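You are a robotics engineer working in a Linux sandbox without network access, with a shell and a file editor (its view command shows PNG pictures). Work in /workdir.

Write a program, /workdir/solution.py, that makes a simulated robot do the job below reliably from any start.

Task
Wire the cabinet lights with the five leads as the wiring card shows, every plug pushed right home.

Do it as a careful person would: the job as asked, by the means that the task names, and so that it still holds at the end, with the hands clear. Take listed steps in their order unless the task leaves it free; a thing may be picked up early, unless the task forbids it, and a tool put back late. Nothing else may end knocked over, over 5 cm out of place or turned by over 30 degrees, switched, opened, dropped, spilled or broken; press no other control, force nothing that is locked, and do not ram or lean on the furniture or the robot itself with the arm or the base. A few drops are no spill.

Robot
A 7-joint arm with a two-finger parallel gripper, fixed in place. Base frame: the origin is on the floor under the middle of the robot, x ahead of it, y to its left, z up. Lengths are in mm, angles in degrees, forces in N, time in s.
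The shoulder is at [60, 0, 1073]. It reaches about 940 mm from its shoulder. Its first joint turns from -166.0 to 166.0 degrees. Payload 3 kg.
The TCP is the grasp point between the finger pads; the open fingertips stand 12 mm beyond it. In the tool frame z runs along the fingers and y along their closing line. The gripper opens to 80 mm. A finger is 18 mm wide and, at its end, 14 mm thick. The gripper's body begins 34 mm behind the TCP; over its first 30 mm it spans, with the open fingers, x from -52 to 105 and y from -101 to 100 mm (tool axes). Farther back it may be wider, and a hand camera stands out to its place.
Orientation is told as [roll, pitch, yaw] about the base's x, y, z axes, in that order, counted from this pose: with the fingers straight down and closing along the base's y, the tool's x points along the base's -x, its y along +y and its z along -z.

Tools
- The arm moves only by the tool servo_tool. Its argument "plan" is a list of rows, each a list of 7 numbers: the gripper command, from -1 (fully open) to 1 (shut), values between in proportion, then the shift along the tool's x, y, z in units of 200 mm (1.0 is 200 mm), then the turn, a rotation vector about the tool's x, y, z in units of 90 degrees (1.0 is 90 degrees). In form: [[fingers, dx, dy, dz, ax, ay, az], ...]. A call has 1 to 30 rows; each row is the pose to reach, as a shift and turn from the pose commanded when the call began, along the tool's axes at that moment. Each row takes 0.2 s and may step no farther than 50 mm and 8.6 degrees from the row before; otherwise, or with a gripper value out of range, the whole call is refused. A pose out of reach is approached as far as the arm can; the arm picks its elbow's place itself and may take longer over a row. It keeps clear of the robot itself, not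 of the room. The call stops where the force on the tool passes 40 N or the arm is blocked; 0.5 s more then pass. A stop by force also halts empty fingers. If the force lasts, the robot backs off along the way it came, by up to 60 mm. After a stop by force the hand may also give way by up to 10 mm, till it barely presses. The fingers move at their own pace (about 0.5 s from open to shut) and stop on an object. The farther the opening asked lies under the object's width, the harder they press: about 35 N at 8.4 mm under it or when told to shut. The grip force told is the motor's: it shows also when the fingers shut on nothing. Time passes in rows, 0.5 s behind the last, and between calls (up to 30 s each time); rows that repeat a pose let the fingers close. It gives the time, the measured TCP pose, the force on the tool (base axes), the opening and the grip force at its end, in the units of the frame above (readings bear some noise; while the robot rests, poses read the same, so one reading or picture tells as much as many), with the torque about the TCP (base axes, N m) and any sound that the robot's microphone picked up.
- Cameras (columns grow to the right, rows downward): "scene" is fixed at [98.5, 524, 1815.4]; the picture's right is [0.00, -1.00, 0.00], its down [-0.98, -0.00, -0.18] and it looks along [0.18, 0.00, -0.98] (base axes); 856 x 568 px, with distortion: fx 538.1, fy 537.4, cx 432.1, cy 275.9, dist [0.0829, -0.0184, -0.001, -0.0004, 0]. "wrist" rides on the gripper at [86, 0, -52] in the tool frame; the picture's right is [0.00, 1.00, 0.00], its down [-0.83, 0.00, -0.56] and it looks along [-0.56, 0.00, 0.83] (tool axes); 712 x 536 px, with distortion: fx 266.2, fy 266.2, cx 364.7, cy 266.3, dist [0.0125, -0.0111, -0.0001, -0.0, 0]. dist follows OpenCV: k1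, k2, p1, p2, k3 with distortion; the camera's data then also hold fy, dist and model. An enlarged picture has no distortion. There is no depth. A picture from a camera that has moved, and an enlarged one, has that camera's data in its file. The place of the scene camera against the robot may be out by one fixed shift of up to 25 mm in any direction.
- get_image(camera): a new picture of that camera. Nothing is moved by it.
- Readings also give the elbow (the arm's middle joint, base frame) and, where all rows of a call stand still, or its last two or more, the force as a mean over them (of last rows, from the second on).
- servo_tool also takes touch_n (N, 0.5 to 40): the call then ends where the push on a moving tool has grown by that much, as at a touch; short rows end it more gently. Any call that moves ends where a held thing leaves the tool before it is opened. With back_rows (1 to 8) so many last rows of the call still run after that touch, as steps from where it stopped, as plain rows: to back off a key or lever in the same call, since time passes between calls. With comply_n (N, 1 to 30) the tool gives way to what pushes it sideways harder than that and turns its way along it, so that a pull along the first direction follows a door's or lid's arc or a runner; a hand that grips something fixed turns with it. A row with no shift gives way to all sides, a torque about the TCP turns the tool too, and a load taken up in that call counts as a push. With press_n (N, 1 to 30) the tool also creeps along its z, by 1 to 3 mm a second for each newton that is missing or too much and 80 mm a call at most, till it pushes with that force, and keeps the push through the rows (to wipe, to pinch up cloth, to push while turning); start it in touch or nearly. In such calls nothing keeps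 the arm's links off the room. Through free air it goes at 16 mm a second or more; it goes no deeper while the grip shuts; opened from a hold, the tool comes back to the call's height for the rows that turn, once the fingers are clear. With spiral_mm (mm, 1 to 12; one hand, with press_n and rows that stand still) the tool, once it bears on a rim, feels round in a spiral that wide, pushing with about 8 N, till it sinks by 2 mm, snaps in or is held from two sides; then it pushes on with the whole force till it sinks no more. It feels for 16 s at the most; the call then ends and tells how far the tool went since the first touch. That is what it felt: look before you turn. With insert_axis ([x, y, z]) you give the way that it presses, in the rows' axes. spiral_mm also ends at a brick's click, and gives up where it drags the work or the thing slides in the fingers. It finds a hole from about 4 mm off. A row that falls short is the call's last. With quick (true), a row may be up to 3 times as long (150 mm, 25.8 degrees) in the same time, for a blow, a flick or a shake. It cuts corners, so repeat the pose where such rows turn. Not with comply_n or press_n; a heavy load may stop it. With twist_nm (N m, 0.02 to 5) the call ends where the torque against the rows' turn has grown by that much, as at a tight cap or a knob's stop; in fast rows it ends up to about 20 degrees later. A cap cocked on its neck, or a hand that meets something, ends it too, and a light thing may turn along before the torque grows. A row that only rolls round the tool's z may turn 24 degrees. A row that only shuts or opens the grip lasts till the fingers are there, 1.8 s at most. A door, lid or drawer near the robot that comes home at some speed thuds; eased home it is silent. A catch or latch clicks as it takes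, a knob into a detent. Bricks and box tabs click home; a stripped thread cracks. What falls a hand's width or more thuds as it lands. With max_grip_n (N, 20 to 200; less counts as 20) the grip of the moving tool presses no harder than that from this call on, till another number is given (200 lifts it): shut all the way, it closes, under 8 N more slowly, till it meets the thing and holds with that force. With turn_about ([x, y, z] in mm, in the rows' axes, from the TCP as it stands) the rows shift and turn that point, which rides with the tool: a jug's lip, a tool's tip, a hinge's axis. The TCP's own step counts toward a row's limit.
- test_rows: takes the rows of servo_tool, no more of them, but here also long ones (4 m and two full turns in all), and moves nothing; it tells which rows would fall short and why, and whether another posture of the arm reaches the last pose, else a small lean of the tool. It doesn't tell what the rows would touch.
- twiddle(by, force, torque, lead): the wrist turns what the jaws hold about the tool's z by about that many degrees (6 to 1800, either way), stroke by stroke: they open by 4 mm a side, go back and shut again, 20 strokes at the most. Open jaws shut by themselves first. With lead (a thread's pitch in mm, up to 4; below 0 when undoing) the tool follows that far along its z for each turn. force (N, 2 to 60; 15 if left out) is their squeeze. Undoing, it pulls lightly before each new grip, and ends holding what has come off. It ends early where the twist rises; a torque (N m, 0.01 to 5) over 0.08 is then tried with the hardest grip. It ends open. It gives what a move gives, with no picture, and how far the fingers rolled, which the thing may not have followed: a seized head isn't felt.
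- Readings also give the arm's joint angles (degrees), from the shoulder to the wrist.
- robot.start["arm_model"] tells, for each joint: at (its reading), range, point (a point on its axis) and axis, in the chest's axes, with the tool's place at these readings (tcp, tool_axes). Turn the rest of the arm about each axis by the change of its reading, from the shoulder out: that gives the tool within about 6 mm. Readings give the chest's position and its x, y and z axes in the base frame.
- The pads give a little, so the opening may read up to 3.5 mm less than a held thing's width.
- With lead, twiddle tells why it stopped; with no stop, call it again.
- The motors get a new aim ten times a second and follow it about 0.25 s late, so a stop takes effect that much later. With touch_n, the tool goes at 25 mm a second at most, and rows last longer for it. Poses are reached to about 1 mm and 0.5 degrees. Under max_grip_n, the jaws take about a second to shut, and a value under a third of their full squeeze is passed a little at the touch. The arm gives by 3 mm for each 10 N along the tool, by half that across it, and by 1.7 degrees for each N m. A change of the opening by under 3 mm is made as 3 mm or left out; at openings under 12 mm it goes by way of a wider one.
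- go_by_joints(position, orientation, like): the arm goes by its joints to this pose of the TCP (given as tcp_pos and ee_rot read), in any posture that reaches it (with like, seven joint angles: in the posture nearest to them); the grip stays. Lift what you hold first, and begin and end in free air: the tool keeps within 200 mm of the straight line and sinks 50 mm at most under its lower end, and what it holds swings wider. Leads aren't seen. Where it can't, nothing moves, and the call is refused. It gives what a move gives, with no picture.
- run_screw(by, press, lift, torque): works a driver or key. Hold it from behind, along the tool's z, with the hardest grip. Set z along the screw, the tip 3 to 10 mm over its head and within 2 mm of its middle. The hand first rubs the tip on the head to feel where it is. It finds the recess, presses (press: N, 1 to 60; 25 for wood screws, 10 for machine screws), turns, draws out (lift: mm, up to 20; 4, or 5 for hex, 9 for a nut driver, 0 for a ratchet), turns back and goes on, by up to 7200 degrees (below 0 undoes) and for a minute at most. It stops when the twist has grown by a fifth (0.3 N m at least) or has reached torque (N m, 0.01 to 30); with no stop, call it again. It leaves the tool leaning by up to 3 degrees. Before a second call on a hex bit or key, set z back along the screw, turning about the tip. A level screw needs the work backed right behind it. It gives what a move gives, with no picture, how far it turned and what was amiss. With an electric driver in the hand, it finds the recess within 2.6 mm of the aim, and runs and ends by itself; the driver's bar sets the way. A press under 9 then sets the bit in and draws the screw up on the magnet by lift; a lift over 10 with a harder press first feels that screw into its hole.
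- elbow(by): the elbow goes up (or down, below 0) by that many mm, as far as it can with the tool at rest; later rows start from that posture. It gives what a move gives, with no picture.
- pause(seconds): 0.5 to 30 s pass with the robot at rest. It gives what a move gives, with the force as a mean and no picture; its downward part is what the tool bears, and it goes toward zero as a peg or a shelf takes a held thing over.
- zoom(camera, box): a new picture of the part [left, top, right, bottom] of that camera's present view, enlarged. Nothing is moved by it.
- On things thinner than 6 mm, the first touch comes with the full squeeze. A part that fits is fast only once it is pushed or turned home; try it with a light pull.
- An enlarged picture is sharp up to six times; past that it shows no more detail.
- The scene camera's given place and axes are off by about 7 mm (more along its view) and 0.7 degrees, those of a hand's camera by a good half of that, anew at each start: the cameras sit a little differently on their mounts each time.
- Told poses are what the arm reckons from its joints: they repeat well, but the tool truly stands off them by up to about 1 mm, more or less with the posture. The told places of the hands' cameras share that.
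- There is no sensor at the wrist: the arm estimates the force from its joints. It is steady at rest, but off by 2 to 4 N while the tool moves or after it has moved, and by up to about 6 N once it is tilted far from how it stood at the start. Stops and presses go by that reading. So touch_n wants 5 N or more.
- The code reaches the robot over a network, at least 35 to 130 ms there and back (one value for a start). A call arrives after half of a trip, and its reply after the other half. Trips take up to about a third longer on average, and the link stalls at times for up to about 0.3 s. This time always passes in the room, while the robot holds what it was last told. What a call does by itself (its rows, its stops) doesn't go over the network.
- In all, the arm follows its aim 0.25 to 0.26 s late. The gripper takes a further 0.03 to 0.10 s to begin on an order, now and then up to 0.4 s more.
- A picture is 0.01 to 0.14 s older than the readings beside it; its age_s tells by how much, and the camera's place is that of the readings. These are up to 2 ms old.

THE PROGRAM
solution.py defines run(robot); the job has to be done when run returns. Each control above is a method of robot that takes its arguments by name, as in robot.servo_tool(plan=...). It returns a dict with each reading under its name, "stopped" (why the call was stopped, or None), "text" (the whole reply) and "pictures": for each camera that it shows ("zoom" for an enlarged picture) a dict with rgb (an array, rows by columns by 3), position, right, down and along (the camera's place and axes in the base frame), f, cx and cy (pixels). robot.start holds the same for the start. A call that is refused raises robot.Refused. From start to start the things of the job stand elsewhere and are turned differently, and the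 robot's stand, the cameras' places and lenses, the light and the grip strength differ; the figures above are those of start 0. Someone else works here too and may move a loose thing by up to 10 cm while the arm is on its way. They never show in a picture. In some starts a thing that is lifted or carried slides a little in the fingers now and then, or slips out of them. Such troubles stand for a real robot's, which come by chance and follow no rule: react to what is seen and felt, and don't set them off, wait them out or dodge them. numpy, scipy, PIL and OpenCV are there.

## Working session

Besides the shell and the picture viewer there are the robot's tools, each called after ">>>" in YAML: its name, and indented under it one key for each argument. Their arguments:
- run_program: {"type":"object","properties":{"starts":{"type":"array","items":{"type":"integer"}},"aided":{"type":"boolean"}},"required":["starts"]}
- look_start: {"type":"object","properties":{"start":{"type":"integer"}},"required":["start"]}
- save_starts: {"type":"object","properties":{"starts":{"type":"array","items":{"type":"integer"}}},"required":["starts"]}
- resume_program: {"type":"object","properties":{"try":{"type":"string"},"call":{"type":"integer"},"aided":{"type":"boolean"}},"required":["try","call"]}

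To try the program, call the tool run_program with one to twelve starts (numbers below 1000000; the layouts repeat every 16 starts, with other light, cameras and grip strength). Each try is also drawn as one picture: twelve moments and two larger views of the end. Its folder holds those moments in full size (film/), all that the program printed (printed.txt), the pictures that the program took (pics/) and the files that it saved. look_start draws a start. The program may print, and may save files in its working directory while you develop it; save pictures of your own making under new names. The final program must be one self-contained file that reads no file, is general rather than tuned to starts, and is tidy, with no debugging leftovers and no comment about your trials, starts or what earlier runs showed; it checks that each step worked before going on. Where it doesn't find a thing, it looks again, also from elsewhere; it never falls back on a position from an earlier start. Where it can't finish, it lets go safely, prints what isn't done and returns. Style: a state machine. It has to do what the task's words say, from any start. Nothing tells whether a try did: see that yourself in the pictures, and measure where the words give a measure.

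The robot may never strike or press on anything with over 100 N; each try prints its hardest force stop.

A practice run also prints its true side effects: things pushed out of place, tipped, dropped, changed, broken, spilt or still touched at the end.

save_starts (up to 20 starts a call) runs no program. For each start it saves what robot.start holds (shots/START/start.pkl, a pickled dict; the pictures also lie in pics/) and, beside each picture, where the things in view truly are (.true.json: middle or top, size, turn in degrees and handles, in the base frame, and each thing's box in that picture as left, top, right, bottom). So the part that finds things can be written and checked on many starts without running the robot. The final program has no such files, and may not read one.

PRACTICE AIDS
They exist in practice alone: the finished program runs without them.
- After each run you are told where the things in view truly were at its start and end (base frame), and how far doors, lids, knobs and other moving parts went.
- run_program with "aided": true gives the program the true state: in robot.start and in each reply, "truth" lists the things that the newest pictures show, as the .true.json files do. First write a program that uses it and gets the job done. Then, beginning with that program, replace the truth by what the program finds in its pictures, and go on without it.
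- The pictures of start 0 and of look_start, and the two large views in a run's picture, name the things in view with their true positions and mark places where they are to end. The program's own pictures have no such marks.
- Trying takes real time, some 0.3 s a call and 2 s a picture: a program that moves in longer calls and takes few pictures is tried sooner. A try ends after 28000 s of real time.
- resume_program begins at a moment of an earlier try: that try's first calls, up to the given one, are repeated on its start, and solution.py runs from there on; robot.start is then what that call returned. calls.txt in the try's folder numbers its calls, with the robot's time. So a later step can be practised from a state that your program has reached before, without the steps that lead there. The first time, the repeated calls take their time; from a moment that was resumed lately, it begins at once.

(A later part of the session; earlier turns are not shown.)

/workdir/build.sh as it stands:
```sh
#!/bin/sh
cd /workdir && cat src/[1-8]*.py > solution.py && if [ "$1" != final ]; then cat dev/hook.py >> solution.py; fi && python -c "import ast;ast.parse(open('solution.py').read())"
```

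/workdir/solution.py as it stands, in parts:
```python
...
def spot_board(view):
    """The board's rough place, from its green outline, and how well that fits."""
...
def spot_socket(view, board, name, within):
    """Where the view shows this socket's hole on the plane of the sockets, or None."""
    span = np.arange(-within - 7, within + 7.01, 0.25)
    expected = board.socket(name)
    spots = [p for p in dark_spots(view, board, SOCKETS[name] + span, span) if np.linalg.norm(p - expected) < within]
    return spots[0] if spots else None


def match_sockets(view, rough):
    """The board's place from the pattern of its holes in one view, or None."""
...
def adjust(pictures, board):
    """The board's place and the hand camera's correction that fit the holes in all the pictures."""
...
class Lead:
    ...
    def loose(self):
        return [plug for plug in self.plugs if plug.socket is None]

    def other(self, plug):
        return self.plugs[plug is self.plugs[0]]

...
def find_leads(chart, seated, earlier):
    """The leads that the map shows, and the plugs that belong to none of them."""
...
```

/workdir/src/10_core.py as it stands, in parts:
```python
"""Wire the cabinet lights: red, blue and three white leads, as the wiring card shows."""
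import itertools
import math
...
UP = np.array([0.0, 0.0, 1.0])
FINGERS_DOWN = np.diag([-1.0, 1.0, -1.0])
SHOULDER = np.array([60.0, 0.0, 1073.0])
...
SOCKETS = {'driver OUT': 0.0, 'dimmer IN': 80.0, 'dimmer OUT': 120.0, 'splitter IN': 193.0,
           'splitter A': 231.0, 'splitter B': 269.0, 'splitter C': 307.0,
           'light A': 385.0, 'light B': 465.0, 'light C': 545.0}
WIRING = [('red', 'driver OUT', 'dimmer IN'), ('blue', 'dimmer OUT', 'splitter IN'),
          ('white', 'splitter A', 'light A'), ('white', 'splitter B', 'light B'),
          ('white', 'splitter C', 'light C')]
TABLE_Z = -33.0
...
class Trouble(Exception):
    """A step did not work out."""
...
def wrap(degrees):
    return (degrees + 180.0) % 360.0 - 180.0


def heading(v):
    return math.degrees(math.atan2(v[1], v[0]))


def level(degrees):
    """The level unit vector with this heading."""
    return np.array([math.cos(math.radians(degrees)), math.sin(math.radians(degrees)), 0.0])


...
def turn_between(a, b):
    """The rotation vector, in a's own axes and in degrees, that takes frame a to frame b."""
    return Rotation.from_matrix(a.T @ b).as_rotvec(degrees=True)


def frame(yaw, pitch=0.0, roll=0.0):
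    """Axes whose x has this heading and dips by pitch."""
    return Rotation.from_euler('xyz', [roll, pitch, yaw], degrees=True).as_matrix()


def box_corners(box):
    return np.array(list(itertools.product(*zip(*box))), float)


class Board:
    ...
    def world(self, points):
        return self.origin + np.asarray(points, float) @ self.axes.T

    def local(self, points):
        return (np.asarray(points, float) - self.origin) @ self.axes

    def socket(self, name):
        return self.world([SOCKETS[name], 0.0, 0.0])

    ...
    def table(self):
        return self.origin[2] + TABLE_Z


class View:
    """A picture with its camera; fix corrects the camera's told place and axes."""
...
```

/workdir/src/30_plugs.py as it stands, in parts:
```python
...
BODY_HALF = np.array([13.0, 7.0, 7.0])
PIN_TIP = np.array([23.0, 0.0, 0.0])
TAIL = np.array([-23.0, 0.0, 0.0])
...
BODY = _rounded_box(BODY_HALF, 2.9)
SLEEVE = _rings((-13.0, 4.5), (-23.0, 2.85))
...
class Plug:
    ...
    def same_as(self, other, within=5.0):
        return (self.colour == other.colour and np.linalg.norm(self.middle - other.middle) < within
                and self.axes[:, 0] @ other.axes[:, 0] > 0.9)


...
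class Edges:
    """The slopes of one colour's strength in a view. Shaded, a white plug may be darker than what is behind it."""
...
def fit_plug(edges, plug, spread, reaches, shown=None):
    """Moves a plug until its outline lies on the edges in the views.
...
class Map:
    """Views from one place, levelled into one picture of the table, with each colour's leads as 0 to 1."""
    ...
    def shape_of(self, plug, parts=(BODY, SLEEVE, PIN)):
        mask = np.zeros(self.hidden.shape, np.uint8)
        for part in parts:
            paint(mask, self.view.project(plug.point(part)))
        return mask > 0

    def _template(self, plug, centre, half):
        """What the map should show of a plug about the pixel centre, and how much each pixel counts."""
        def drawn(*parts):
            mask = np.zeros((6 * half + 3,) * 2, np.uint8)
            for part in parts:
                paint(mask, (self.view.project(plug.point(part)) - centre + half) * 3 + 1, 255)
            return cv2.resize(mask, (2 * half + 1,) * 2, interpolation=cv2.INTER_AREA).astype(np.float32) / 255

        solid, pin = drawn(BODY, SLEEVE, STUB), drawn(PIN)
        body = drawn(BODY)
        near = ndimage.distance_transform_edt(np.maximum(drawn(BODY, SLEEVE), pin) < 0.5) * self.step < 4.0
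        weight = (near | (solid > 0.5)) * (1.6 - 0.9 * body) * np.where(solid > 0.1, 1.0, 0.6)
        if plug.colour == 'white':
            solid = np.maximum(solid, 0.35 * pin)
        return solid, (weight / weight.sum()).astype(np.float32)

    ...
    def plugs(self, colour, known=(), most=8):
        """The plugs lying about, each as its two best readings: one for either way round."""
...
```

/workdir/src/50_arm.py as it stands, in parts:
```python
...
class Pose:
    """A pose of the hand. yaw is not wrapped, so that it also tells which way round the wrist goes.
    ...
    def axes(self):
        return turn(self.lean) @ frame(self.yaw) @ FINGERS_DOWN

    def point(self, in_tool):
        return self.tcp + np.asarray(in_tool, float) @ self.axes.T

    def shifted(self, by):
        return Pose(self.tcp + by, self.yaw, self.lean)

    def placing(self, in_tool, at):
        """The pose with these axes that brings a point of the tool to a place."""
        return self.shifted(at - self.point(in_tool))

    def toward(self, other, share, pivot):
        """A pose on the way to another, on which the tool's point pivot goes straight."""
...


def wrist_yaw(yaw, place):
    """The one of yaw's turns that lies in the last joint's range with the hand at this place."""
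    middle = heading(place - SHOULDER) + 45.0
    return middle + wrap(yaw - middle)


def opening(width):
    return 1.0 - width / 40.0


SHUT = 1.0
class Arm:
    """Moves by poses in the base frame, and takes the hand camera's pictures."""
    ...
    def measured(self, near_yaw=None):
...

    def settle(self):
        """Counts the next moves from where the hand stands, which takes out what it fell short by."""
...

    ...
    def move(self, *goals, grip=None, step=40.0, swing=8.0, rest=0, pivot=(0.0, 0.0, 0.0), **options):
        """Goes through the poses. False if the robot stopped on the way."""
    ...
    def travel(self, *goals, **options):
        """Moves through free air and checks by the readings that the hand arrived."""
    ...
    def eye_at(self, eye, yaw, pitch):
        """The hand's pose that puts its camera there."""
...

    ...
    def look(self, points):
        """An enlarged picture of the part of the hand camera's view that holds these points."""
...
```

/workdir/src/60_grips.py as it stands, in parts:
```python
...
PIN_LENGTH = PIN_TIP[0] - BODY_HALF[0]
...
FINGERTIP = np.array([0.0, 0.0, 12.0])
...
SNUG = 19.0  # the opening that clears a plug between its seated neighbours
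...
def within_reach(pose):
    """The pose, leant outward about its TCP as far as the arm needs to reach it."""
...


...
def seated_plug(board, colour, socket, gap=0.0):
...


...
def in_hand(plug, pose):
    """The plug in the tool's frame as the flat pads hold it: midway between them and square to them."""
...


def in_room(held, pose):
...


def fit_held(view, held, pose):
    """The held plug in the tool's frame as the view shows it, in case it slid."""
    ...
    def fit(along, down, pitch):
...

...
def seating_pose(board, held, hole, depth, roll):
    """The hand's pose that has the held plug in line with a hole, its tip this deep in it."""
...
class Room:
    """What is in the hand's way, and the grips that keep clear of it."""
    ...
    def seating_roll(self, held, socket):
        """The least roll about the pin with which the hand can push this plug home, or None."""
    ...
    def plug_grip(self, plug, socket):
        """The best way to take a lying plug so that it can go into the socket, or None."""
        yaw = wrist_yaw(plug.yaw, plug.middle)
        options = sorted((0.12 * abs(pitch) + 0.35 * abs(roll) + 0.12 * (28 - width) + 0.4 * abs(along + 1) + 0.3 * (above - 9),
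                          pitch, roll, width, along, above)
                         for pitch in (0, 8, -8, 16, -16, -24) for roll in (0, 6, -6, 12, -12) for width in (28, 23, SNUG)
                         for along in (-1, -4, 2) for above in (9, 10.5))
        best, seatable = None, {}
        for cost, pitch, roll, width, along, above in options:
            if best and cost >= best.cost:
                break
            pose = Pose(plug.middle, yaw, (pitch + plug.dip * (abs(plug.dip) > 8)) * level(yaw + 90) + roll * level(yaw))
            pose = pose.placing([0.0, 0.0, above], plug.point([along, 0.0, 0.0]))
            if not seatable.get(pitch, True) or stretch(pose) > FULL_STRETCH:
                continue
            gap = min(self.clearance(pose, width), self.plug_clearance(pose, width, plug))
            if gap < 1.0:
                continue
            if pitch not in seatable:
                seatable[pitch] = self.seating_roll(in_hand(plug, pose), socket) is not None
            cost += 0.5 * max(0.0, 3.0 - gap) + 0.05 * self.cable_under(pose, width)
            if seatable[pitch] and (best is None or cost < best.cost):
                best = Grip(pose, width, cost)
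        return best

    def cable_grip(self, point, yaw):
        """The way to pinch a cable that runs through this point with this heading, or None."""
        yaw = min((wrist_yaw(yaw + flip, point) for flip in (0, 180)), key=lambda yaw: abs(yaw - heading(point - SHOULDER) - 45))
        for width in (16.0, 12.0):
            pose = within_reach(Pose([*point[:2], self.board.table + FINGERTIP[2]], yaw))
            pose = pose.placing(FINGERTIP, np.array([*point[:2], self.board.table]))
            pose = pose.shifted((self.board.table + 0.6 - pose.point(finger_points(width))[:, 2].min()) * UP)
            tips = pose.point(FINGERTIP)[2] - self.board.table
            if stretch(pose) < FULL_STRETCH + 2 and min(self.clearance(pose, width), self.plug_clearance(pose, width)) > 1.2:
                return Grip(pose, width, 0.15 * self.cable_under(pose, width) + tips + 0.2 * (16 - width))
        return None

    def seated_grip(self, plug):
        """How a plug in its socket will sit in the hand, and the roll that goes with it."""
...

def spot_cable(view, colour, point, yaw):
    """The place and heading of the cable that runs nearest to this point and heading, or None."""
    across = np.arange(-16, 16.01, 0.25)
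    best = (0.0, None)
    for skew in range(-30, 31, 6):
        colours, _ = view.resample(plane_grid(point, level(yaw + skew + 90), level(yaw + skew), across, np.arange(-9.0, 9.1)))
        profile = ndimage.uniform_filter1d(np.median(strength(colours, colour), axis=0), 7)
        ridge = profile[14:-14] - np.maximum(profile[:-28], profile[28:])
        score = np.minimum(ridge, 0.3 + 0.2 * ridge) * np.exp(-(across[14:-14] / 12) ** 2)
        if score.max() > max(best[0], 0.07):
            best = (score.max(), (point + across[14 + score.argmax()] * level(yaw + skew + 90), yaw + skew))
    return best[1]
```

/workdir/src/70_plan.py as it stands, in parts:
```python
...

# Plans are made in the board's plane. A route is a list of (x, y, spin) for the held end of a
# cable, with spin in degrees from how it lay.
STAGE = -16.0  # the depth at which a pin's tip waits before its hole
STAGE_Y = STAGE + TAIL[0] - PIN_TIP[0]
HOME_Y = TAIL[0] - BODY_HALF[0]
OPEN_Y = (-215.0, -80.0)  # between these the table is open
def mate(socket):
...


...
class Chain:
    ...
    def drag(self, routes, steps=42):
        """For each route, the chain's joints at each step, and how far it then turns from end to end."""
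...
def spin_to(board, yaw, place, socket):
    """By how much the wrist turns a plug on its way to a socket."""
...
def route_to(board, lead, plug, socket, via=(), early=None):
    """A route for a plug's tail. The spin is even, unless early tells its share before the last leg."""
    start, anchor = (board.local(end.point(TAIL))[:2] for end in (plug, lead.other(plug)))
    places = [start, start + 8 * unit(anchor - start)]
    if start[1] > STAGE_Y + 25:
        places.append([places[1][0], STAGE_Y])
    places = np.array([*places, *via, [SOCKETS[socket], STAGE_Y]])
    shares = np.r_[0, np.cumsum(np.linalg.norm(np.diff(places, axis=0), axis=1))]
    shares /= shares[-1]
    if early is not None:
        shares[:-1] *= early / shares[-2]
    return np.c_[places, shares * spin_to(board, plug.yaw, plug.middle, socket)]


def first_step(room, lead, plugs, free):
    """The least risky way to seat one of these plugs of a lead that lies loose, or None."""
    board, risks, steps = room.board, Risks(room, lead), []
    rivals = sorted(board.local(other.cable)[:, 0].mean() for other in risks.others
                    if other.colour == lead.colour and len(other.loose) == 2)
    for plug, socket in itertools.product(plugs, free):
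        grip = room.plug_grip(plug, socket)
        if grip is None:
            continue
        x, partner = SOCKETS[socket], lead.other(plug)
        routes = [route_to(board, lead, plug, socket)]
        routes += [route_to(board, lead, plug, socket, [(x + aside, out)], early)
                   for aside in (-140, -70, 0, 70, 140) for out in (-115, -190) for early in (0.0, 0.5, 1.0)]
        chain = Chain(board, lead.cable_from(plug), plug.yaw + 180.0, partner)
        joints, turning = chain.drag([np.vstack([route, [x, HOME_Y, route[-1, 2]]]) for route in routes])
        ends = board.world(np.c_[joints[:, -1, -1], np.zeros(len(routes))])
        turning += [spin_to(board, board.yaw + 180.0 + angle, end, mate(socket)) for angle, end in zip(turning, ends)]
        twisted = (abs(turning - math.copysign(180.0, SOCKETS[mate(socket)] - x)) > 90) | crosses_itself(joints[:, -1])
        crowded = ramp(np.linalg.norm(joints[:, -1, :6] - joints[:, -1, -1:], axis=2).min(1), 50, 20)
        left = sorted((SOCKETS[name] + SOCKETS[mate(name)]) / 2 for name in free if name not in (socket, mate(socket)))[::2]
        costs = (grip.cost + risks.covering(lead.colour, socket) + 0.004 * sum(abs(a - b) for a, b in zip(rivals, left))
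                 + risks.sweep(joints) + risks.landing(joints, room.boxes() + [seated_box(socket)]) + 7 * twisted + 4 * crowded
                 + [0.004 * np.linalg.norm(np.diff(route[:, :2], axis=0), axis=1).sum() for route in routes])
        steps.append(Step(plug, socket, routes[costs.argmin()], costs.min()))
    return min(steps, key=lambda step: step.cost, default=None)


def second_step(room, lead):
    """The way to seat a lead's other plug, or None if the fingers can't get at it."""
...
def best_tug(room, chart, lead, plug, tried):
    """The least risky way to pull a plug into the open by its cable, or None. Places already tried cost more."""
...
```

View /workdir/dev/a.png

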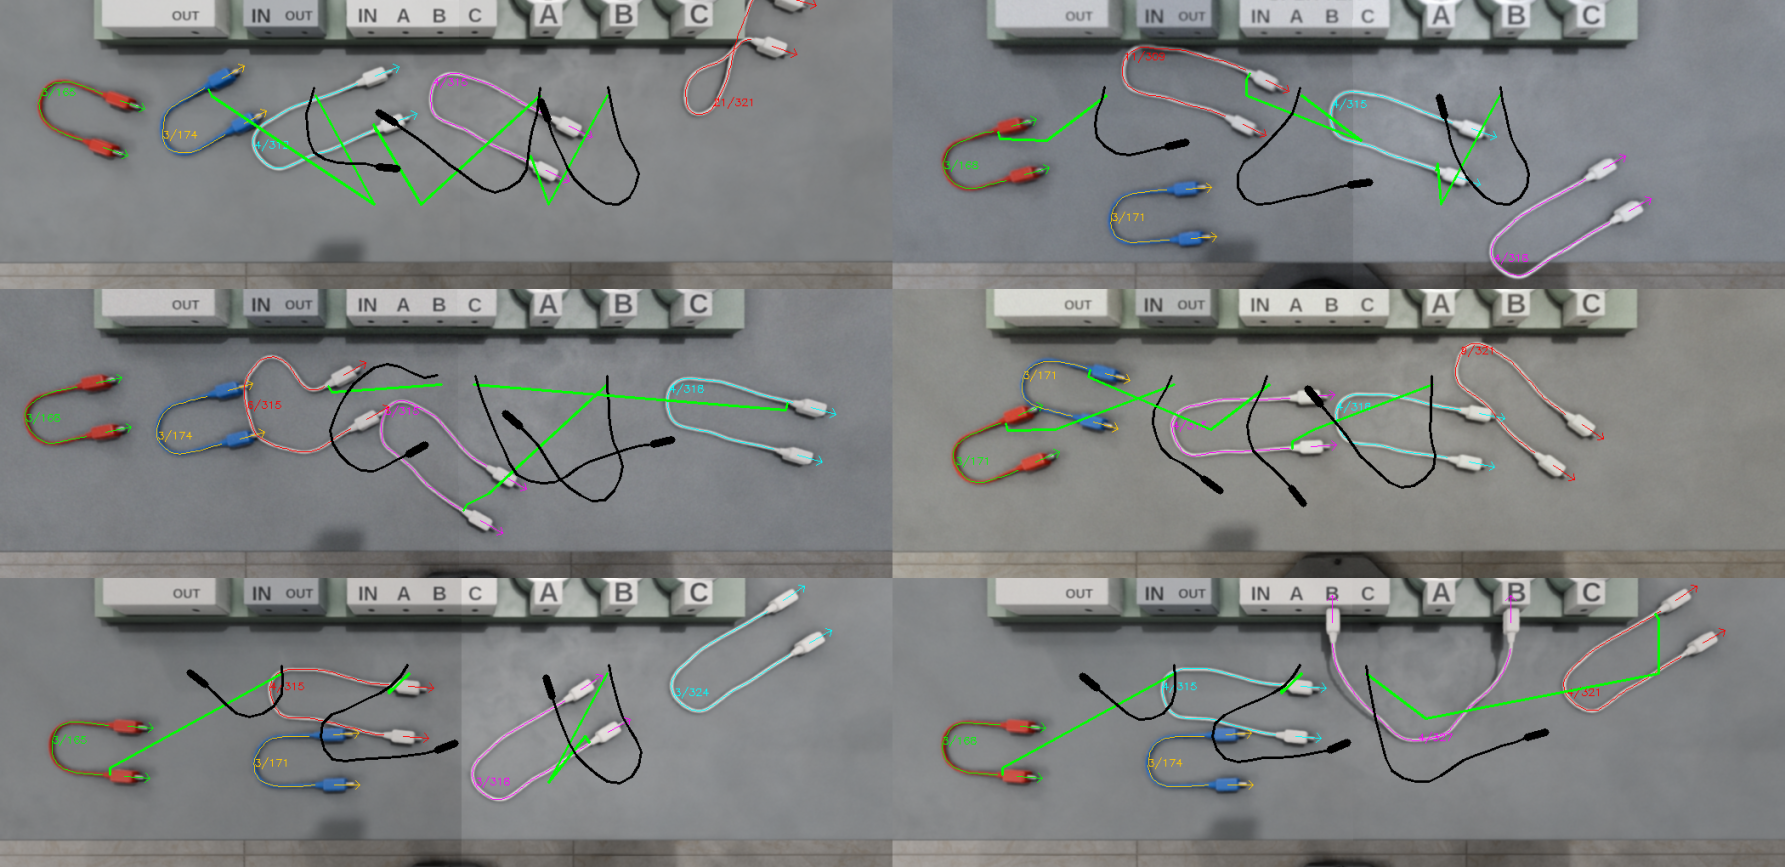

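```bash
cd /workdir && python - <<'E'
def sub(path, old, new, count=1):
    s=open(path).read(); assert old in s, (path, old); open(path,'w').write(s.replace(old,new,count))
p='src/70_plan.py'
sub(p,"""# Plans are made in the board's plane. A route is a list of (x, y, spin) for the held end of a
# cable, with spin in degrees from how it lay.
""","""# Plans are made in the board's plane. A route is a list of (x, y, spin) for the held end of a
# cable; the spin is counted from how it lay, in degrees or as a share of the whole.
""")
sub(p,'''    """A route for a plug's tail. The spin is even, unless early tells its share before the last leg."""''',
'''    """A route for a plug's tail, with shares of the spin: even ones, unless early tells that before the last leg."""''')
sub(p,"    return np.c_[places, shares * spin_to(board, plug.yaw, plug.middle, socket)]\n","    return np.c_[places, shares]\n")
sub(p,"""        joints, turning = chain.drag([np.vstack([route, [x, HOME_Y, route[-1, 2]]]) for route in routes])
""","""        spin = spin_to(board, plug.yaw, plug.middle, socket)
        joints, turning = chain.drag([np.vstack([route, [x, HOME_Y, 1.0]]) * [1.0, 1.0, spin] for route in routes])
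""")
p='src/60_grips.py'
sub(p,"""        yaw = wrist_yaw(plug.yaw, plug.middle)
        options""","""        yaw = within_wrist(wrist_yaw(plug.yaw, plug.middle), plug.middle)
        narrowest = SNUG - 1.0 + 0.3 * abs(wrap(yaw - plug.yaw))
        options""")
sub(p,"for along in (-1, -4, 2) for above in (9, 10.5))","for along in (-1, -4, 2) for above in (9, 10.5) if width >= narrowest)")
sub(p,"key=lambda yaw: abs(yaw - heading(point - SHOULDER) - 45))","key=lambda yaw: abs(yaw - wrist_middle(point)))")
sub(p,"""def spot_cable(""",'''def seat_gap(view, board, plug):
    """How far a plug stands out of its socket: infinite if the hole is empty, None if the view doesn't tell."""
    if spot_socket(view, board, plug.socket, 3.0) is not None:
        return math.inf
    edges = [Edges(view, plug.colour, plug.middle)]
    fits = [fit_plug(edges, seated_plug(board, plug.colour, plug.socket, gap), (2, 0.7, 0.5, 10, 2, 2), (2, 1.5, 1, 0.7))
            for gap in (0.0, 4.0, 8.0)]
    best = max(fits, key=lambda fit: fit.score + 0.1 * (fit is fits[0]))
    return -board.local(best.middle)[1] - BODY_HALF[0] if best.score > 0.5 else None


def spot_cable(''')
p='src/50_arm.py'
sub(p,'''def wrist_yaw(yaw, place):
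    """The one of yaw's turns that lies in the last joint's range with the hand at this place."""
    middle = heading(place - SHOULDER) + 45.0
    return middle + wrap(yaw - middle)
''','''def wrist_middle(place):
    """The hand's yaw at this place with the last joint in the middle of its range."""
    return heading(place - SHOULDER) + 45.0


def wrist_yaw(yaw, place):
    """The one of yaw's turns that is nearest to the middle of the last joint's range."""
    return wrist_middle(place) + wrap(yaw - wrist_middle(place))


def within_wrist(yaw, place):
    return float(np.clip(yaw, wrist_middle(place) - 163.0, wrist_middle(place) + 163.0))
''')
sub('src/30_plugs.py','''    def _template(self''','''    def shows(self, plug):
        """Whether the map has the plug's colour where the plug should be, or can't tell."""
        shape = self.shape_of(plug, (BODY, SLEEVE)) & ~self.hidden
        return not shape.any() or self.leads[plug.colour][shape].mean() > 0.4

    def _template(self''')
E
cat > src/80_job.py <<'E'


# ---------------------------------------------------------------------------- the state machine

# Places for the hand camera, in the board's frame.
FIRST_LOOKS = [(272, -230, 250), (272, -280, 330), (200, -220, 220), (340, -220, 220)]
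SURVEY_LOOKS = [(290, -170, 440), (430, -140, 420), (150, -200, 420)]
# Looks at the sockets: the x that is looked at, and the look's turn, its dip and the hand's pitch.
SOCKET_LOOKS = [(60, 0, 28, -22), (80, -38, 42, -5), (250, 38, 42, -5), (270, 0, 50, 12),
                (460, -38, 42, -5), (460, 0, 28, -22), (400, 38, 42, -5)]

CRUISE = 130.0    # the TCP's height over the table while the hand is empty
CARRY = 25.0      # a carried plug's height over the sockets
HOME_GAP = 1.6    # a plug that stands out farther than this is not home
MOST_SURVEYS = 70


def miswired(leads, seated):
    """The sockets whose plugs belong to another lead than the plug in their mate."""
    return [plug.socket for lead in leads if lead.cost < LOST for plug in lead.plugs
            if plug.socket and mate(plug.socket) in seated and lead.other(plug).socket != mate(plug.socket)]


class Job:
    """Each state does one step, checks it and returns the next state."""

    def __init__(self, robot):
        self.robot, self.arm = robot, Arm(robot)
        self.board = self.chart = self.room = None
        self.leads = []
        self.seated = {}      # socket: plug, in the order of seating
        self.checked = set()  # sockets looked at closely since anything was last moved
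        self.proud = set()    # sockets whose plugs were last seen short of home
        self.balked = []      # plugs that were gone for in vain, as they lay
        self.tugged = []      # places at which cables were pinched
        self.tries = collections.Counter()
        self.plan = self.plug = self.socket = None
        self.held = self.hole = self.roll = None
        self.clicked = False

    def run(self):
        state = self.find_board
        while state:
            try:
                state = state()
            except (Trouble, self.robot.Refused) as trouble:
                print(f'{state.__name__}: {trouble}')
                if state == self.finish:
                    return
                state = self.recover if self.may_try('recover', MOST_SURVEYS) else self.finish

    # ---- what several states share

    def may_try(self, what, most):
        self.tries[what] += 1
        return self.tries[what] <= most

    def must(self, went, what):
        if not went:
            raise Trouble(f"{what}: {self.arm.reply['stopped'] or 'the arm fell short'}")

    def fly(self, goal, width=None):
        """Takes the empty hand to a pose, over everything on the table."""
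        arm, floor = self.arm, self.board.table + CRUISE
        up, over = (within_reach(pose.shifted(max(0.0, floor - pose.tcp[2]) * UP)) for pose in (arm.aim, goal))
        self.must(arm.move(up), 'rising')
        arm.travel(over, goal, grip=width and opening(width), rest=1)
        self.must(not arm.reply['stopped'], 'crossing the table')

    def come_down(self, pose, width):
        """Brings the open fingers down to a grip, feeling the last of the way."""
        arm = self.arm
        self.checked.clear()
        self.must(arm.travel(pose.shifted(-20 * pose.axes[:, 2]), grip=opening(width), step=15), 'coming down')
        arm.settle()
        arm.move(pose, step=5, rest=1, touch_n=8)
        self.must(arm.gap(arm.measured(), pose) < 3.5, 'coming down')

    def shut(self, least, most):
        self.arm.move(grip=SHUT, rest=1)
        if not least < self.arm.width < most:
            raise Trouble(f'the fingers closed to {self.arm.width} mm')

    def look_at(self, middle, half):
        """An enlarged picture of a box about a place, with half sides along the tool's axes."""
        return self.arm.look(middle + box_corners((-np.array(half), half)) @ self.arm.aim.axes.T)

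    def at_depth(self, depth):
        return seating_pose(self.board, self.held, self.hole, depth, self.roll)

    def depth(self):
        """How deep the held plug's pin is in its hole."""
        return (self.arm.measured().point(self.held.point(PIN_TIP)) - self.hole) @ self.board.axes[:, 1]

    def grip_on_plug(self):
        grip = self.room.plug_grip(self.plug, self.socket)
        if grip is None:
            raise Trouble('there is no room for the fingers')
        return grip

    def takeable(self, plug):
        return plug.score > 0 and sum(plug.same_as(other, 6.0) for other in self.balked) < 2

    def judge_seat(self, view, socket):
        """Notes what a close view shows of a seated plug."""
        gap = seat_gap(view, self.board, self.seated[socket])
        self.checked.add(socket)
        if gap == math.inf:
            del self.seated[socket]
            self.proud.discard(socket)
        elif gap is not None:
            self.seated[socket] = seated_plug(self.board, self.seated[socket].colour, socket, max(gap, 0.0) * (gap > HOME_GAP))
            (self.proud.add if gap > HOME_GAP else self.proud.discard)(socket)

    # ---- finding things

    def find_board(self):
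        """Finds the board in the scene picture, then its row of sockets from nearer."""
        arm, robot = self.arm, self.robot
        if not self.may_try('board', len(FIRST_LOOKS)):
            return self.finish
        count = self.tries['board']
        pictures = [robot.start['pictures']['scene']]
        if count > 1:
            aside = SHOULDER + 350 * level(heading(arm.aim.tcp - SHOULDER) + 20 * count * (-1) ** count) + 80 * UP
            arm.travel(Pose([*arm.aim.tcp[:2], aside[2]], arm.aim.yaw), arm.eye_at(aside, heading(aside - SHOULDER), -35), rest=1)
            pictures = [robot.get_image(camera=name)['pictures'][name] for name in ('scene', 'wrist')]
        rough, score = max((spot_board(View(picture)) for picture in pictures), key=lambda found: found[1])
        if score < 0.15:
            raise Trouble('the board is not in sight')
        pose = arm.eye_at(rough.world(FIRST_LOOKS[count - 1]), rough.yaw, 0)
        self.must(arm.travel(pose.shifted(max(0.0, arm.aim.tcp[2] - pose.tcp[2]) * UP), pose, rest=1), 'going to the board')
        first = arm.look(rough.world(box_corners(((-100, 0, -70), (645, 0, 70)))))
        board = match_sockets(first, rough)
        if board is None:
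            raise Trouble('the sockets are not in sight')
        pictures = [first.picture]
        for x, side, dip, pitch in SOCKET_LOOKS:
            eye = board.world([x, 0, 0]) - 190 * frame(board.yaw + side, dip)[:, 0]
            arm.travel(arm.eye_at(eye, board.yaw + side, pitch), rest=1)
            pictures.append(arm.look(board.world(box_corners(((max(x - 100, -25), 0, -30), (min(x + 100, 570), 0, 30))))).picture)
        board, fix, miss = adjust(pictures, board)
        if miss > 0.7:
            raise Trouble('the views of the sockets disagree')
        self.board, arm.fix = board, fix
        return self.survey

    def survey(self):
        """Maps the leads from above; where that leaves doubts, from other places too."""
        board, arm = self.board, self.arm
        if not self.may_try('survey', MOST_SURVEYS):
            return self.finish
        results = []
        for eye in SURVEY_LOOKS:
            self.fly(arm.eye_at(board.world(eye), board.yaw, 18))
            views = [arm.look(board.world(box_corners(((left, -320, TABLE_Z), (right, 130, TABLE_Z)))))
                     for left, right in ((-300, eye[0] + 10), (eye[0] - 10, 860))]
            chart = Map(views, board, (-300, -310), (860, 140), 1.0)
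            leads = find_leads(chart, list(self.seated.values()), self.leads)
            doubt = (sum(max(0.0, lead.cost - 25) for lead in leads if lead.loose) + LOST * abs(len(WIRING) - len(leads))
                     + 30 * bool(miswired(leads, self.seated)))
            results.append((doubt, chart, leads))
            if doubt < 8:
                break
        _, self.chart, self.leads = min(results, key=lambda result: result[0])
        self.room = Room(board, self.seated, self.leads)
        return self.choose

    def inspect(self):
        """Looks closely at a seated plug and its neighbours."""
        near = [name for name in self.seated if 0 <= SOCKETS[name] - SOCKETS[self.socket] <= 80]
        middle = np.mean([self.seated[name].middle for name in near], axis=0)
        self.fly(within_reach(Pose(middle + 55 * UP, wrist_yaw(self.board.yaw, middle))))
        view = self.look_at(middle, (30, 58, 10))
        for name in near:
            self.judge_seat(view, name)
        return self.choose if all(name in self.seated for name in near) else self.survey

    def choose(self):
        """Decides what is next: a seat to put right, a lead to finish, one to begin, or a plug to pull clear."""
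        done = len(self.seated) == len(SOCKETS)
        for self.socket in SOCKETS:
            if self.socket in self.proud and self.may_try(('press', self.socket), 3):
                return self.press_again
            if self.socket in set(self.seated) - self.checked and (done or not self.chart.shows(self.seated[self.socket])):
                return self.inspect
        wrong = miswired(self.leads, self.seated)
        for self.socket in reversed(self.seated):
            if self.socket in wrong and self.may_try('unplug', 3):
                return self.unplug

        begun = [lead for lead in self.leads if len(lead.loose) == 1 and mate(lead.other(lead.loose[0]).socket) not in self.seated]
        fresh = [lead for lead in self.leads if len(lead.loose) == 2]
        for leads, plan_step in ((begun, self.finishing_step), (fresh, self.beginning_step)):
            steps = [step for step in map(plan_step, leads) if step]
            if steps:
                self.plan = min(steps, key=lambda step: step.cost)
                self.plug, self.socket = self.plan.plug, self.plan.socket
                return self.approach
            tugs = [tug for lead in leads for plug in lead.loose
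                    for tug in [best_tug(self.room, self.chart, lead, plug, self.tugged)] if tug]
            if tugs and self.may_try(('tug', len(self.seated), leads is begun), 6):
                self.plan = min(tugs, key=lambda tug: tug.cost)
                return self.tug
        return self.survey if not done and self.may_try('look again', 2) else self.finish

    def finishing_step(self, lead):
        return self.takeable(lead.loose[0]) and second_step(self.room, lead)

    def beginning_step(self, lead):
        free = [name for colour, *pair in WIRING for name in pair if colour == lead.colour and not set(pair) & set(self.seated)]
        return lead.cost < LOST and first_step(self.room, lead, filter(self.takeable, lead.plugs), free)

    # ---- one plug into one socket

    def approach(self):
        """Finds the plug again from two heights, and comes to rest right over it."""
        colour = self.plug.colour
        self.balked.append(self.plug)
        grip = self.grip_on_plug()
        self.fly(within_reach(grip.pose.shifted(95 * UP)), grip.width)
        view = self.look_at(self.plug.middle, (50, 50, 10))
        x, y, _ = self.board.local(self.plug.middle)
        near = Map([view], self.board, (x - 65, y - 65), (x + 65, y + 65), 0.5).plugs(colour, self.seated.values(), 3)
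        found = [plug for pair in near for plug in pair if plug.score > pair[0].score - 0.15 and plug.same_as(self.plug, 14.0)]
        if not found:
            raise Trouble('the plug is not where it was')
        edges = [Edges(view, colour, self.plug.middle)]
        self.plug = fit_plug(edges, found[0], (2, 2, 2, 8, 6, 6), (2.5, 2, 1.5, 1, 0.7))
        grip = self.grip_on_plug()
        self.must(self.arm.travel(within_reach(grip.pose.shifted(40 * UP)), grip=opening(grip.width), rest=1), 'hovering')
        edges.append(Edges(self.look_at(self.plug.middle, (32, 22, 10)), colour, self.plug.middle))
        self.plug = fit_plug(edges, self.plug, (3, 3, 4, 15, 10, 6), (2.5, 2, 1.5, 1, 0.7))
        if fit_plug(edges[1:], self.plug, (1, 1, 1, 3, 3, 3), (0.7,)).score < 0.35:
            raise Trouble('the plug is not where it was')
        return self.pick

    def pick(self):
        grip = self.grip_on_plug()
        self.come_down(grip.pose, grip.width)
        self.shut(10.5, 15.0)
        self.held = in_hand(self.plug, self.arm.measured())
        return self.carry

    def carry(self):
        """Takes the plug along its route, low over the table, to just before its socket."""
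        arm, board = self.arm, self.board
        self.hole, self.roll = board.socket(self.socket), self.room.seating_roll(self.held, self.socket) or 0
        tail, stage = self.held.point(TAIL), self.at_depth(STAGE)
        poses = [within_reach(arm.aim.toward(stage, share, tail).placing(tail, board.world([x, y, CARRY])))
                 for x, y, share in self.plan.route[1:]]
        self.must(arm.move(*poses, stage, step=20, swing=6, pivot=tail, rest=1, touch_n=12), 'carrying')
        self.tries['push'] = 0
        return self.align

    def align(self):
        """Looks how the plug sits in the fingers now, and where its hole is."""
        if self.arm.width < 10.5:
            raise Trouble('the plug has left the fingers')
        here = self.arm.measured()
        view = self.look_at(here.point(self.held.middle + [-8, 0, 0]), (40, 14, 12))
        seen = fit_held(view, self.held, here)
        if seen.score > 0.55:
            self.held = seen
        self.roll = self.room.seating_roll(self.held, self.socket)
        if self.roll is None:
            raise Trouble('the plug sits too badly in the fingers')
        hole = spot_socket(view, self.board, self.socket, 3.0)
        if hole is not None:
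            self.hole = hole
        return self.enter

    def enter(self):
        """Feels the pin into its hole."""
        arm = self.arm
        self.must(arm.move(self.at_depth(STAGE + 3), self.at_depth(-5.0), step=6, rest=1, touch_n=8), 'nearing the socket')
        arm.settle()
        arm.move(self.at_depth(6.0), step=1.5, touch_n=9)
        self.clicked = 'snap' in arm.heard
        if self.depth() < 1.5 and self.tries['push']:
            way = [float(v) for v in self.board.axes[:, 1] @ arm.aim.axes]
            arm.move(rest=2, press_n=12, spiral_mm=4, insert_axis=way)
            self.clicked = 'snap' in arm.heard
            arm.settle()
            self.hole = arm.aim.point(self.held.point(PIN_TIP)) - self.depth() * self.board.axes[:, 1]
        if self.depth() >= 1.5:
            return self.push
        arm.travel(self.at_depth(STAGE), step=6, rest=1)
        if not self.may_try('push', 2):
            raise Trouble('the pin does not find its hole')
        return self.align

    def push(self):
        """Pushes the plug home, harder if it has not clicked."""
        arm = self.arm
        arm.move(self.at_depth(PIN_LENGTH + 10.0), step=1.5, touch_n=28)
        self.clicked |= 'snap' in arm.heard
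        if not self.clicked:
            arm.move(self.at_depth(self.depth() + 11.5), step=1.0, rest=2)
            self.clicked = 'snap' in arm.heard
        arm.move(arm.measured().shifted(-0.5 * self.board.axes[:, 1]), rest=1)
        self.seated[self.socket] = seated_plug(self.board, self.held.colour, self.socket)
        return self.release

    def release(self):
        """Lets go, rises and looks whether the plug is home."""
        arm = self.arm
        self.held = None
        if not self.clicked and self.tries['press', self.socket] == 0:
            self.proud.add(self.socket)
        arm.move(grip=opening(SNUG + 1), rest=1)
        arm.travel(within_reach(arm.aim.shifted(-32 * arm.aim.axes[:, 2])), step=12, rest=1)
        self.judge_seat(self.look_at(self.seated[self.socket].middle, (32, 22, 10)), self.socket)
        return self.survey

    # ---- putting things right

    def take_seated(self):
        plug = self.seated[self.socket]
        self.hole = self.board.socket(self.socket)
        held, self.roll = self.room.seated_grip(plug)
        pose = seating_pose(self.board, held, plug.point(PIN_TIP), 0.0, self.roll)
        self.fly(pose.shifted(-40 * pose.axes[:, 2]), SNUG + 1)
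        self.come_down(pose, SNUG + 1)
        self.shut(10.5, 15.0)
        self.held, self.clicked = held, False

    def press_again(self):
        self.take_seated()
        self.proud.discard(self.socket)
        return self.push

    def unplug(self):
        """Draws a plug out of the wrong socket."""
        self.take_seated()
        self.arm.move(self.at_depth(STAGE), step=2.0, rest=1)
        if self.depth() < 0:
            del self.seated[self.socket]
        return self.recover

    def tug(self):
        """Pinches a cable and pulls its plug into the open."""
        arm, tug = self.arm, self.plan
        self.tugged.append(tug.point)
        grip = self.room.cable_grip(tug.point, tug.yaw)
        self.fly(within_reach(grip.pose.shifted(45 * UP)), grip.width)
        found = spot_cable(self.look_at(tug.point, (20, 24, 5)), tug.colour, tug.point, grip.pose.yaw)
        grip = found and self.room.cable_grip(*found)
        if not grip:
            raise Trouble('the cable is not where it was')
        self.come_down(grip.pose, grip.width)
        self.shut(0.8, 6.0)
        x, y, spin = tug.route[-1]
        place = self.board.world([x, y, TABLE_Z + 3.0])
        end = within_reach(Pose(place + FINGERTIP, within_wrist(arm.aim.yaw + spin, place)))
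        arm.move(arm.aim.shifted(8 * UP), end.shifted(6 * UP), end, step=15, swing=6, touch_n=9)
        arm.move(grip=opening(grip.width), rest=1)
        return self.survey

    def recover(self):
        """Lays down whatever the fingers hold, clear of the sockets, and opens them."""
        arm = self.arm
        arm.settle()
        if self.held is not None and arm.width > 8 and self.socket not in self.seated:
            _, y, z = self.board.local(in_room(self.held, arm.aim).middle)
            out = arm.aim.shifted(min(0.0, OPEN_Y[1] - y) * self.board.axes[:, 1])
            arm.move(out, step=10, touch_n=10)
            arm.move(arm.aim.shifted(min(0.0, TABLE_Z + BODY_HALF[2] + 2.0 - z) * UP), step=10, touch_n=8)
        self.held = None
        if arm.grip == SHUT:
            arm.move(grip=opening(max(SNUG + 1, arm.width + 5)), rest=1)
        return self.survey if self.board else self.find_board

    def finish(self):
        """Tells what is not done, and takes the hand clear."""
        wrong = miswired(self.leads, self.seated)
        for name in SOCKETS:
            if name not in self.seated or name in self.proud or name in wrong:
                print(f"not done: {name} has {'no plug' if name not in self.seated else 'the wrong lead' if name in wrong else 'a plug that is not home'}")
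        self.recover()
        if self.board:
            self.fly(self.arm.eye_at(self.board.world(SURVEY_LOOKS[0]), self.board.yaw, 18))


def run(robot):
    Job(robot).run()
E
sed -i 's/^import itertools/import collections\nimport itertools/' src/10_core.py
cat > dev/hook.py <<'E'


# ======== development log (not part of the final program)
import pickle, time, traceback
_LOG = open('log.txt', 'w', buffering=1)
def _log(*a): print(*a, file=_LOG)
def _r(v, n=1): return None if v is None else np.round(np.asarray(v, float), n).tolist()
def _pl(job, p): return f"{p.colour[0]}{_r(job.board.local(p.middle))} h{wrap(p.yaw - job.board.yaw + 90):.0f} d{p.dip:.0f} s{p.score:.2f}" + (f" [{p.socket}]" if p.socket else '')
def _hd(p): return f"{_r(p.middle)} tip{_r(p.point(PIN_TIP))} rot{_r(turn_between(FINGERS_DOWN, p.axes), 0)} s{p.score:.2f}"
class _Robot:
    def __init__(self, robot):
        self._r, self.start, self.Refused, self.n, self.clock, self.looks = robot, robot.start, robot.Refused, 0, 0, []
    def __getattr__(self, name):
        def call(**kw):
            self.n += 1
            r = getattr(self._r, name)(**kw)
            self.clock = r.get('clock', self.clock)
            if r.get('stopped') or r.get('heard') or 'spiral_mm' in kw:
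                _log(f"      #{self.n} stopped={str(r.get('stopped')).replace('the force on the tool changed by as much as was asked', 'touch').split('; the commanded')[0][:200]} heard={r.get('heard')} F={r.get('wrist_force')} w={r.get('gripper_width')}")
            return r
        return call
def _spy(name, show):
    inner = globals()[name]
    def f(*a, **k):
        r = inner(*a, **k); _log('   ' + show(r, *a)); return r
    globals()[name] = f
_spy('fit_held', lambda r, v, held, pose: f'held {_hd(held)} seen {_hd(r)}')
_spy('seat_gap', lambda r, v, b, p: f'gap {p.socket} {_r(r)}')
_spy('spot_cable', lambda r, v, c, p, yaw: f'cable {r and (_r(r[0] - p), r[1] - yaw)}')
_spy('adjust', lambda r, *a: f'board {_r(r[0].origin)} {r[0].yaw:.1f} fix {_r(r[1])} miss {r[2]:.2f}')
_look = Arm.look
def _look2(self, points):
    v = _look(self, points); self.robot.looks.append(v.picture); return v
Arm.look = _look2
def _wrap(name):
    inner = getattr(Job, name)
    def state(self):
        t, rb = time.process_time(), self.robot
        rb.looks = []
        _log(f"#{rb.n} t={rb.clock:.0f} {name}")
        nxt = None
        try:
            nxt = inner(self)
            return nxt
        except Exception as e:
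            _log('   TROUBLE', name, repr(e)[:260])
            if not isinstance(e, Trouble): _log(traceback.format_exc())
            raise
        finally:
            try: _after(self, name, getattr(nxt, '__name__', None))
            except Exception: _log(traceback.format_exc())
            if time.process_time() - t > 8: _log(f'   cpu {time.process_time() - t:.1f}')
    state.__name__ = name
    setattr(Job, name, state)
def _dump(job, name, **more):
    d = dict(name=name, n=job.robot.n, board=(job.board.origin, job.board.yaw), fix=job.arm.fix, seated={k: p.colour for k, p in job.seated.items()},
             pics=[{k: (cv2.imencode('.jpg', v, [1, 97])[1] if k == 'rgb' else v) for k, v in p.items()} for p in job.robot.looks],
             pose=vars(job.arm.measured()), socket=job.socket, **more)
    pickle.dump(d, open(f'{job.robot.n:04d}_{name}.pkl', 'wb'))
def _after(job, name, nxt):
    V = lambda p: p and dict(vars(p))
    if name == 'survey' and job.robot.looks:
        if len(job.robot.looks) > 2: _log('   RELOOK', len(job.robot.looks) // 2)
        for l in job.leads:
            if l.loose or l.cost > 25: _log(f'   lead c{l.cost:.0f} L{3 * len(l.cable)}', ' | '.join(_pl(job, p) for p in l.plugs))
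        _dump(job, name, leads=[([V(p) for p in l.plugs], l.cable, l.cost) for l in job.leads])
    if name == 'choose' and nxt == 'approach': _log('   step', _pl(job, job.plug), '->', job.socket, _r(job.plan.route[2:-1]), f'c{job.plan.cost:.1f}')
    if name == 'choose' and nxt == 'tug': _log('   TUG', job.plan.colour, _r(job.plan.route, 0), f'c{job.plan.cost:.1f}')
    if name == 'choose' and nxt in ('press_again', 'unplug'): _log('   REPAIR', nxt, job.socket)
    if name == 'approach':
        _log('   plug', _pl(job, job.plug))
        _dump(job, name, plug=V(job.plug), route=job.plan.route)
    if name == 'pick':
        _log('   width', job.arm.width, 'yaw', round(job.arm.aim.yaw), 'lean', _r(job.arm.aim.lean, 0)); _dump(job, name)
    if name == 'align':
        _log('   width', job.arm.width, 'F', _r(job.arm.force @ job.board.axes), 'roll', job.roll, 'hole', _r((job.hole - job.board.socket(job.socket)) @ job.board.axes))
        _dump(job, name, held=V(job.held))
    if name in ('enter', 'push') and job.held: _log('   depth', _r(job.depth()), job.clicked, 'F', _r(job.arm.force @ job.board.axes), 'MISSED' * (nxt == 'align'), 'NOCLICK' * (name == 'push' and not job.clicked))
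    if name in ('release', 'inspect', 'tug'): _dump(job, name)
for _n in 'find_board survey inspect choose approach pick carry align enter push release press_again unplug tug recover finish'.split(): _wrap(_n)
_print = print
def print(*a, **k):
    if k: _print(*a, **k)
    else: _log('   SAID', *a)
def run(robot):
    t = time.time()
    job = Job(_Robot(robot))
    job.run()
    _print('seated', len(job.seated), 'surveys', job.tries['survey'], 'recover', job.tries['recover'], 'real', round(time.time() - t))
E
cat > dev/brief.sh <<'E'
#!/bin/sh
for d in /workdir/runs/$1; do echo "== $(basename $d)"; grep -n "TROUBLE\|TUG\|REPAIR\|MISSED\|NOCLICK\|RELOOK\|not done\|cpu\|Traceback\|Error\|thud\|gap .* None\|gap .* inf" $d/log.txt | sed 's/the force on the tool changed by as much as was asked.*/touch/; s/  */ /g' | cut -c1-${2:-190} | head -${3:-25}; done
E
chmod +x dev/brief.sh; ./build.sh; python -m pyflakes solution.py 2>/dev/null | head
```

```text
(no output)
```

>>> run_program:
  starts: [8,13,4,7]

```text
start 8: the program ran to its end; ended at 511 s after 285 calls; force stops 0; side effects: none; picture: runs/010_start8/film.png
truly, at the start (base frame, mm): red lead middle [88.0, 662.0, 743.0]; red plug middle [151.0, 633.0, 747.0], turned -139.0 degrees; red plug middle [107.0, 595.0, 747.0], turned -139.0 degrees; blue lead middle [247.0, 479.0, 743.0]; blue plug middle [314.0, 457.0, 747.0], turned -133.0 degrees; blue plug middle [274.0, 415.0, 747.0], turned -133.0 degrees; white lead middle [335.0, 496.0, 743.0]; white plug middle [414.0, 435.0, 747.0], turned -141.0 degrees; white plug middle [369.0, 398.0, 747.0], turned -141.0 degrees; white lead middle [452.0, 283.0, 743.0]; white plug middle [554.0, 290.0, 747.0], turned -103.0 degrees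; white plug middle [541.0, 233.0, 747.0], turned -103.0 degrees; white lead middle [691.0, 190.0, 743.0]; white plug middle [793.0, 197.0, 747.0], turned -103.0 degrees; white plug middle [780.0, 141.0, 747.0], turned -103.0 degrees
truly, at the end (base frame, mm): red lead middle [283.0, 573.0, 767.0]; red plug middle [298.0, 645.0, 773.0], turned -45.0 degrees; red plug middle [355.0, 588.0, 773.0], turned -45.0 degrees; blue lead middle [365.0, 490.0, 769.0]; blue plug middle [383.0, 560.0, 773.0], turned -45.0 degrees; blue plug middle [435.0, 508.0, 773.0], turned -45.0 degrees; white lead middle [448.0, 369.0, 756.0]; white plug middle [462.0, 481.0, 773.0], turned -45.0 degrees; white plug middle [570.0, 372.0, 773.0], turned -45.0 degrees; white lead middle [498.0, 326.0, 756.0]; white plug middle [488.0, 454.0, 773.0], turned -45.0 degrees; white plug middle [627.0, 316.0, 773.0], turned -46.0 degrees; white lead middle [547.0, 292.0, 761.0]; white plug middle [515.0, 427.0, 773.0], turned -45.0 degrees; white plug middle [684.0, 259.0, 773.0], turned -45.0 degrees
seated 10 surveys 13 recover 0 real 562

start 13: the program ran to its end; ended at 501 s after 284 calls; force stops 0; side effects: none; picture: runs/010_start13/film.png
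truly, at the start (base frame, mm): red lead middle [203.0, 793.0, 743.0]; red plug middle [256.0, 749.0, 747.0], turned -155.0 degrees; red plug middle [204.0, 724.0, 747.0], turned -155.0 degrees; blue lead middle [288.0, 675.0, 743.0]; blue plug middle [357.0, 684.0, 747.0], turned -108.0 degrees; blue plug middle [339.0, 629.0, 747.0], turned -108.0 degrees; white lead middle [383.0, 573.0, 743.0]; white plug middle [484.0, 560.0, 747.0], turned -114.0 degrees; white plug middle [461.0, 507.0, 747.0], turned -114.0 degrees; white lead middle [545.0, 443.0, 743.0]; white plug middle [602.0, 359.0, 747.0], turned -163.0 degrees; white plug middle [547.0, 342.0, 747.0], turned -163.0 degrees; white lead middle [788.0, 285.0, 743.0]; white plug middle [888.0, 281.0, 747.0], turned -156.0 degrees; white plug middle [835.0, 257.0, 747.0], turned -156.0 degrees
truly, at the end (base frame, mm): red lead middle [354.0, 644.0, 768.0]; red plug middle [369.0, 715.0, 773.0], turned -45.0 degrees; red plug middle [425.0, 659.0, 773.0], turned -45.0 degrees; blue lead middle [436.0, 560.0, 767.0]; blue plug middle [454.0, 631.0, 773.0], turned -45.0 degrees; blue plug middle [505.0, 579.0, 773.0], turned -45.0 degrees; white lead middle [523.0, 434.0, 756.0]; white plug middle [532.0, 552.0, 773.0], turned -45.0 degrees; white plug middle [641.0, 443.0, 773.0], turned -45.0 degrees; white lead middle [569.0, 397.0, 756.0]; white plug middle [559.0, 525.0, 773.0], turned -45.0 degrees; white plug middle [698.0, 387.0, 773.0], turned -45.0 degrees; white lead middle [636.0, 376.0, 769.0]; white plug middle [754.0, 330.0, 773.0], turned -45.0 degrees; white plug middle [586.0, 498.0, 773.0], turned -45.0 degrees
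seated 10 surveys 14 recover 2 real 553

start 4: the program ran to its end; ended at 548 s after 306 calls; force stops 0; side effects: none; picture: runs/010_start4/film.png
truly, at the start (base frame, mm): red lead middle [38.0, 768.0, 743.0]; red plug middle [105.0, 751.0, 747.0], turned -129.0 degrees; red plug middle [69.0, 706.0, 747.0], turned -129.0 degrees; blue lead middle [204.0, 566.0, 743.0]; blue plug middle [273.0, 569.0, 747.0], turned -112.0 degrees; blue plug middle [252.0, 515.0, 747.0], turned -112.0 degrees; white lead middle [326.0, 593.0, 743.0]; white plug middle [403.0, 525.0, 747.0], turned -148.0 degrees; white plug middle [354.0, 495.0, 747.0], turned -148.0 degrees; white lead middle [341.0, 387.0, 743.0]; white plug middle [443.0, 389.0, 747.0], turned -105.0 degrees; white plug middle [428.0, 333.0, 747.0], turned -105.0 degrees; white lead middle [721.0, 312.0, 743.0]; white plug middle [822.0, 292.0, 747.0], turned -155.0 degrees; white plug middle [769.0, 268.0, 747.0], turned -155.0 degrees
truly, at the end (base frame, mm): red lead middle [247.0, 679.0, 768.0]; red plug middle [263.0, 751.0, 773.0], turned -45.0 degrees; red plug middle [319.0, 694.0, 773.0], turned -45.0 degrees; blue lead middle [329.0, 596.0, 768.0]; blue plug middle [348.0, 666.0, 773.0], turned -45.0 degrees; blue plug middle [399.0, 614.0, 773.0], turned -45.0 degrees; white lead middle [415.0, 472.0, 755.0]; white plug middle [426.0, 587.0, 772.0], turned -45.0 degrees; white plug middle [535.0, 479.0, 773.0], turned -45.0 degrees; white lead middle [515.0, 398.0, 755.0]; white plug middle [480.0, 534.0, 773.0], turned -45.0 degrees; white plug middle [648.0, 365.0, 773.0], turned -45.0 degrees; white lead middle [490.0, 449.0, 767.0]; white plug middle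 [453.0, 560.0, 772.0], turned -45.0 degrees; white plug middle [591.0, 422.0, 773.0], turned -46.0 degrees
seated 10 surveys 14 recover 0 real 590

start 7: the program ran to its end; ended at 497 s after 277 calls; force stops 0; side effects: none; picture: runs/010_start7/film.png
truly, at the start (base frame, mm): red lead middle [59.0, 559.0, 743.0]; red plug middle [128.0, 552.0, 747.0], turned -121.0 degrees; red plug middle [98.0, 502.0, 747.0], turned -121.0 degrees; blue lead middle [153.0, 376.0, 743.0]; blue plug middle [220.0, 358.0, 747.0], turned -130.0 degrees; blue plug middle [183.0, 313.0, 747.0], turned -130.0 degrees; white lead middle [305.0, 460.0, 743.0]; white plug middle [374.0, 381.0, 747.0], turned -161.0 degrees; white plug middle [319.0, 362.0, 747.0], turned -161.0 degrees; white lead middle [435.0, 248.0, 743.0]; white plug middle [503.0, 172.0, 747.0], turned -155.0 degrees; white plug middle [450.0, 147.0, 747.0], turned -155.0 degrees; white lead middle [476.0, 26.0, 743.0]; white plug middle [578.0, 32.0, 747.0], turned -103.0 degrees; white plug middle [564.0, -25.0, 747.0], turned -103.0 degrees
truly, at the end (base frame, mm): red lead middle [248.0, 467.0, 766.0]; red plug middle [263.0, 538.0, 772.0], turned -45.0 degrees; red plug middle [319.0, 482.0, 773.0], turned -45.0 degrees; blue lead middle [329.0, 384.0, 768.0]; blue plug middle [348.0, 454.0, 773.0], turned -45.0 degrees; blue plug middle [399.0, 402.0, 773.0], turned -45.0 degrees; white lead middle [420.0, 254.0, 756.0]; white plug middle [426.0, 375.0, 773.0], turned -45.0 degrees; white plug middle [535.0, 266.0, 773.0], turned -45.0 degrees; white lead middle [463.0, 220.0, 756.0]; white plug middle [453.0, 348.0, 773.0], turned -45.0 degrees; white plug middle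 [591.0, 210.0, 773.0], turned -46.0 degrees; white lead middle [511.0, 186.0, 761.0]; white plug middle [480.0, 321.0, 773.0], turned -45.0 degrees; white plug middle [648.0, 153.0, 773.0], turned -45.0 degrees
seated 10 surveys 12 recover 0 real 565
```

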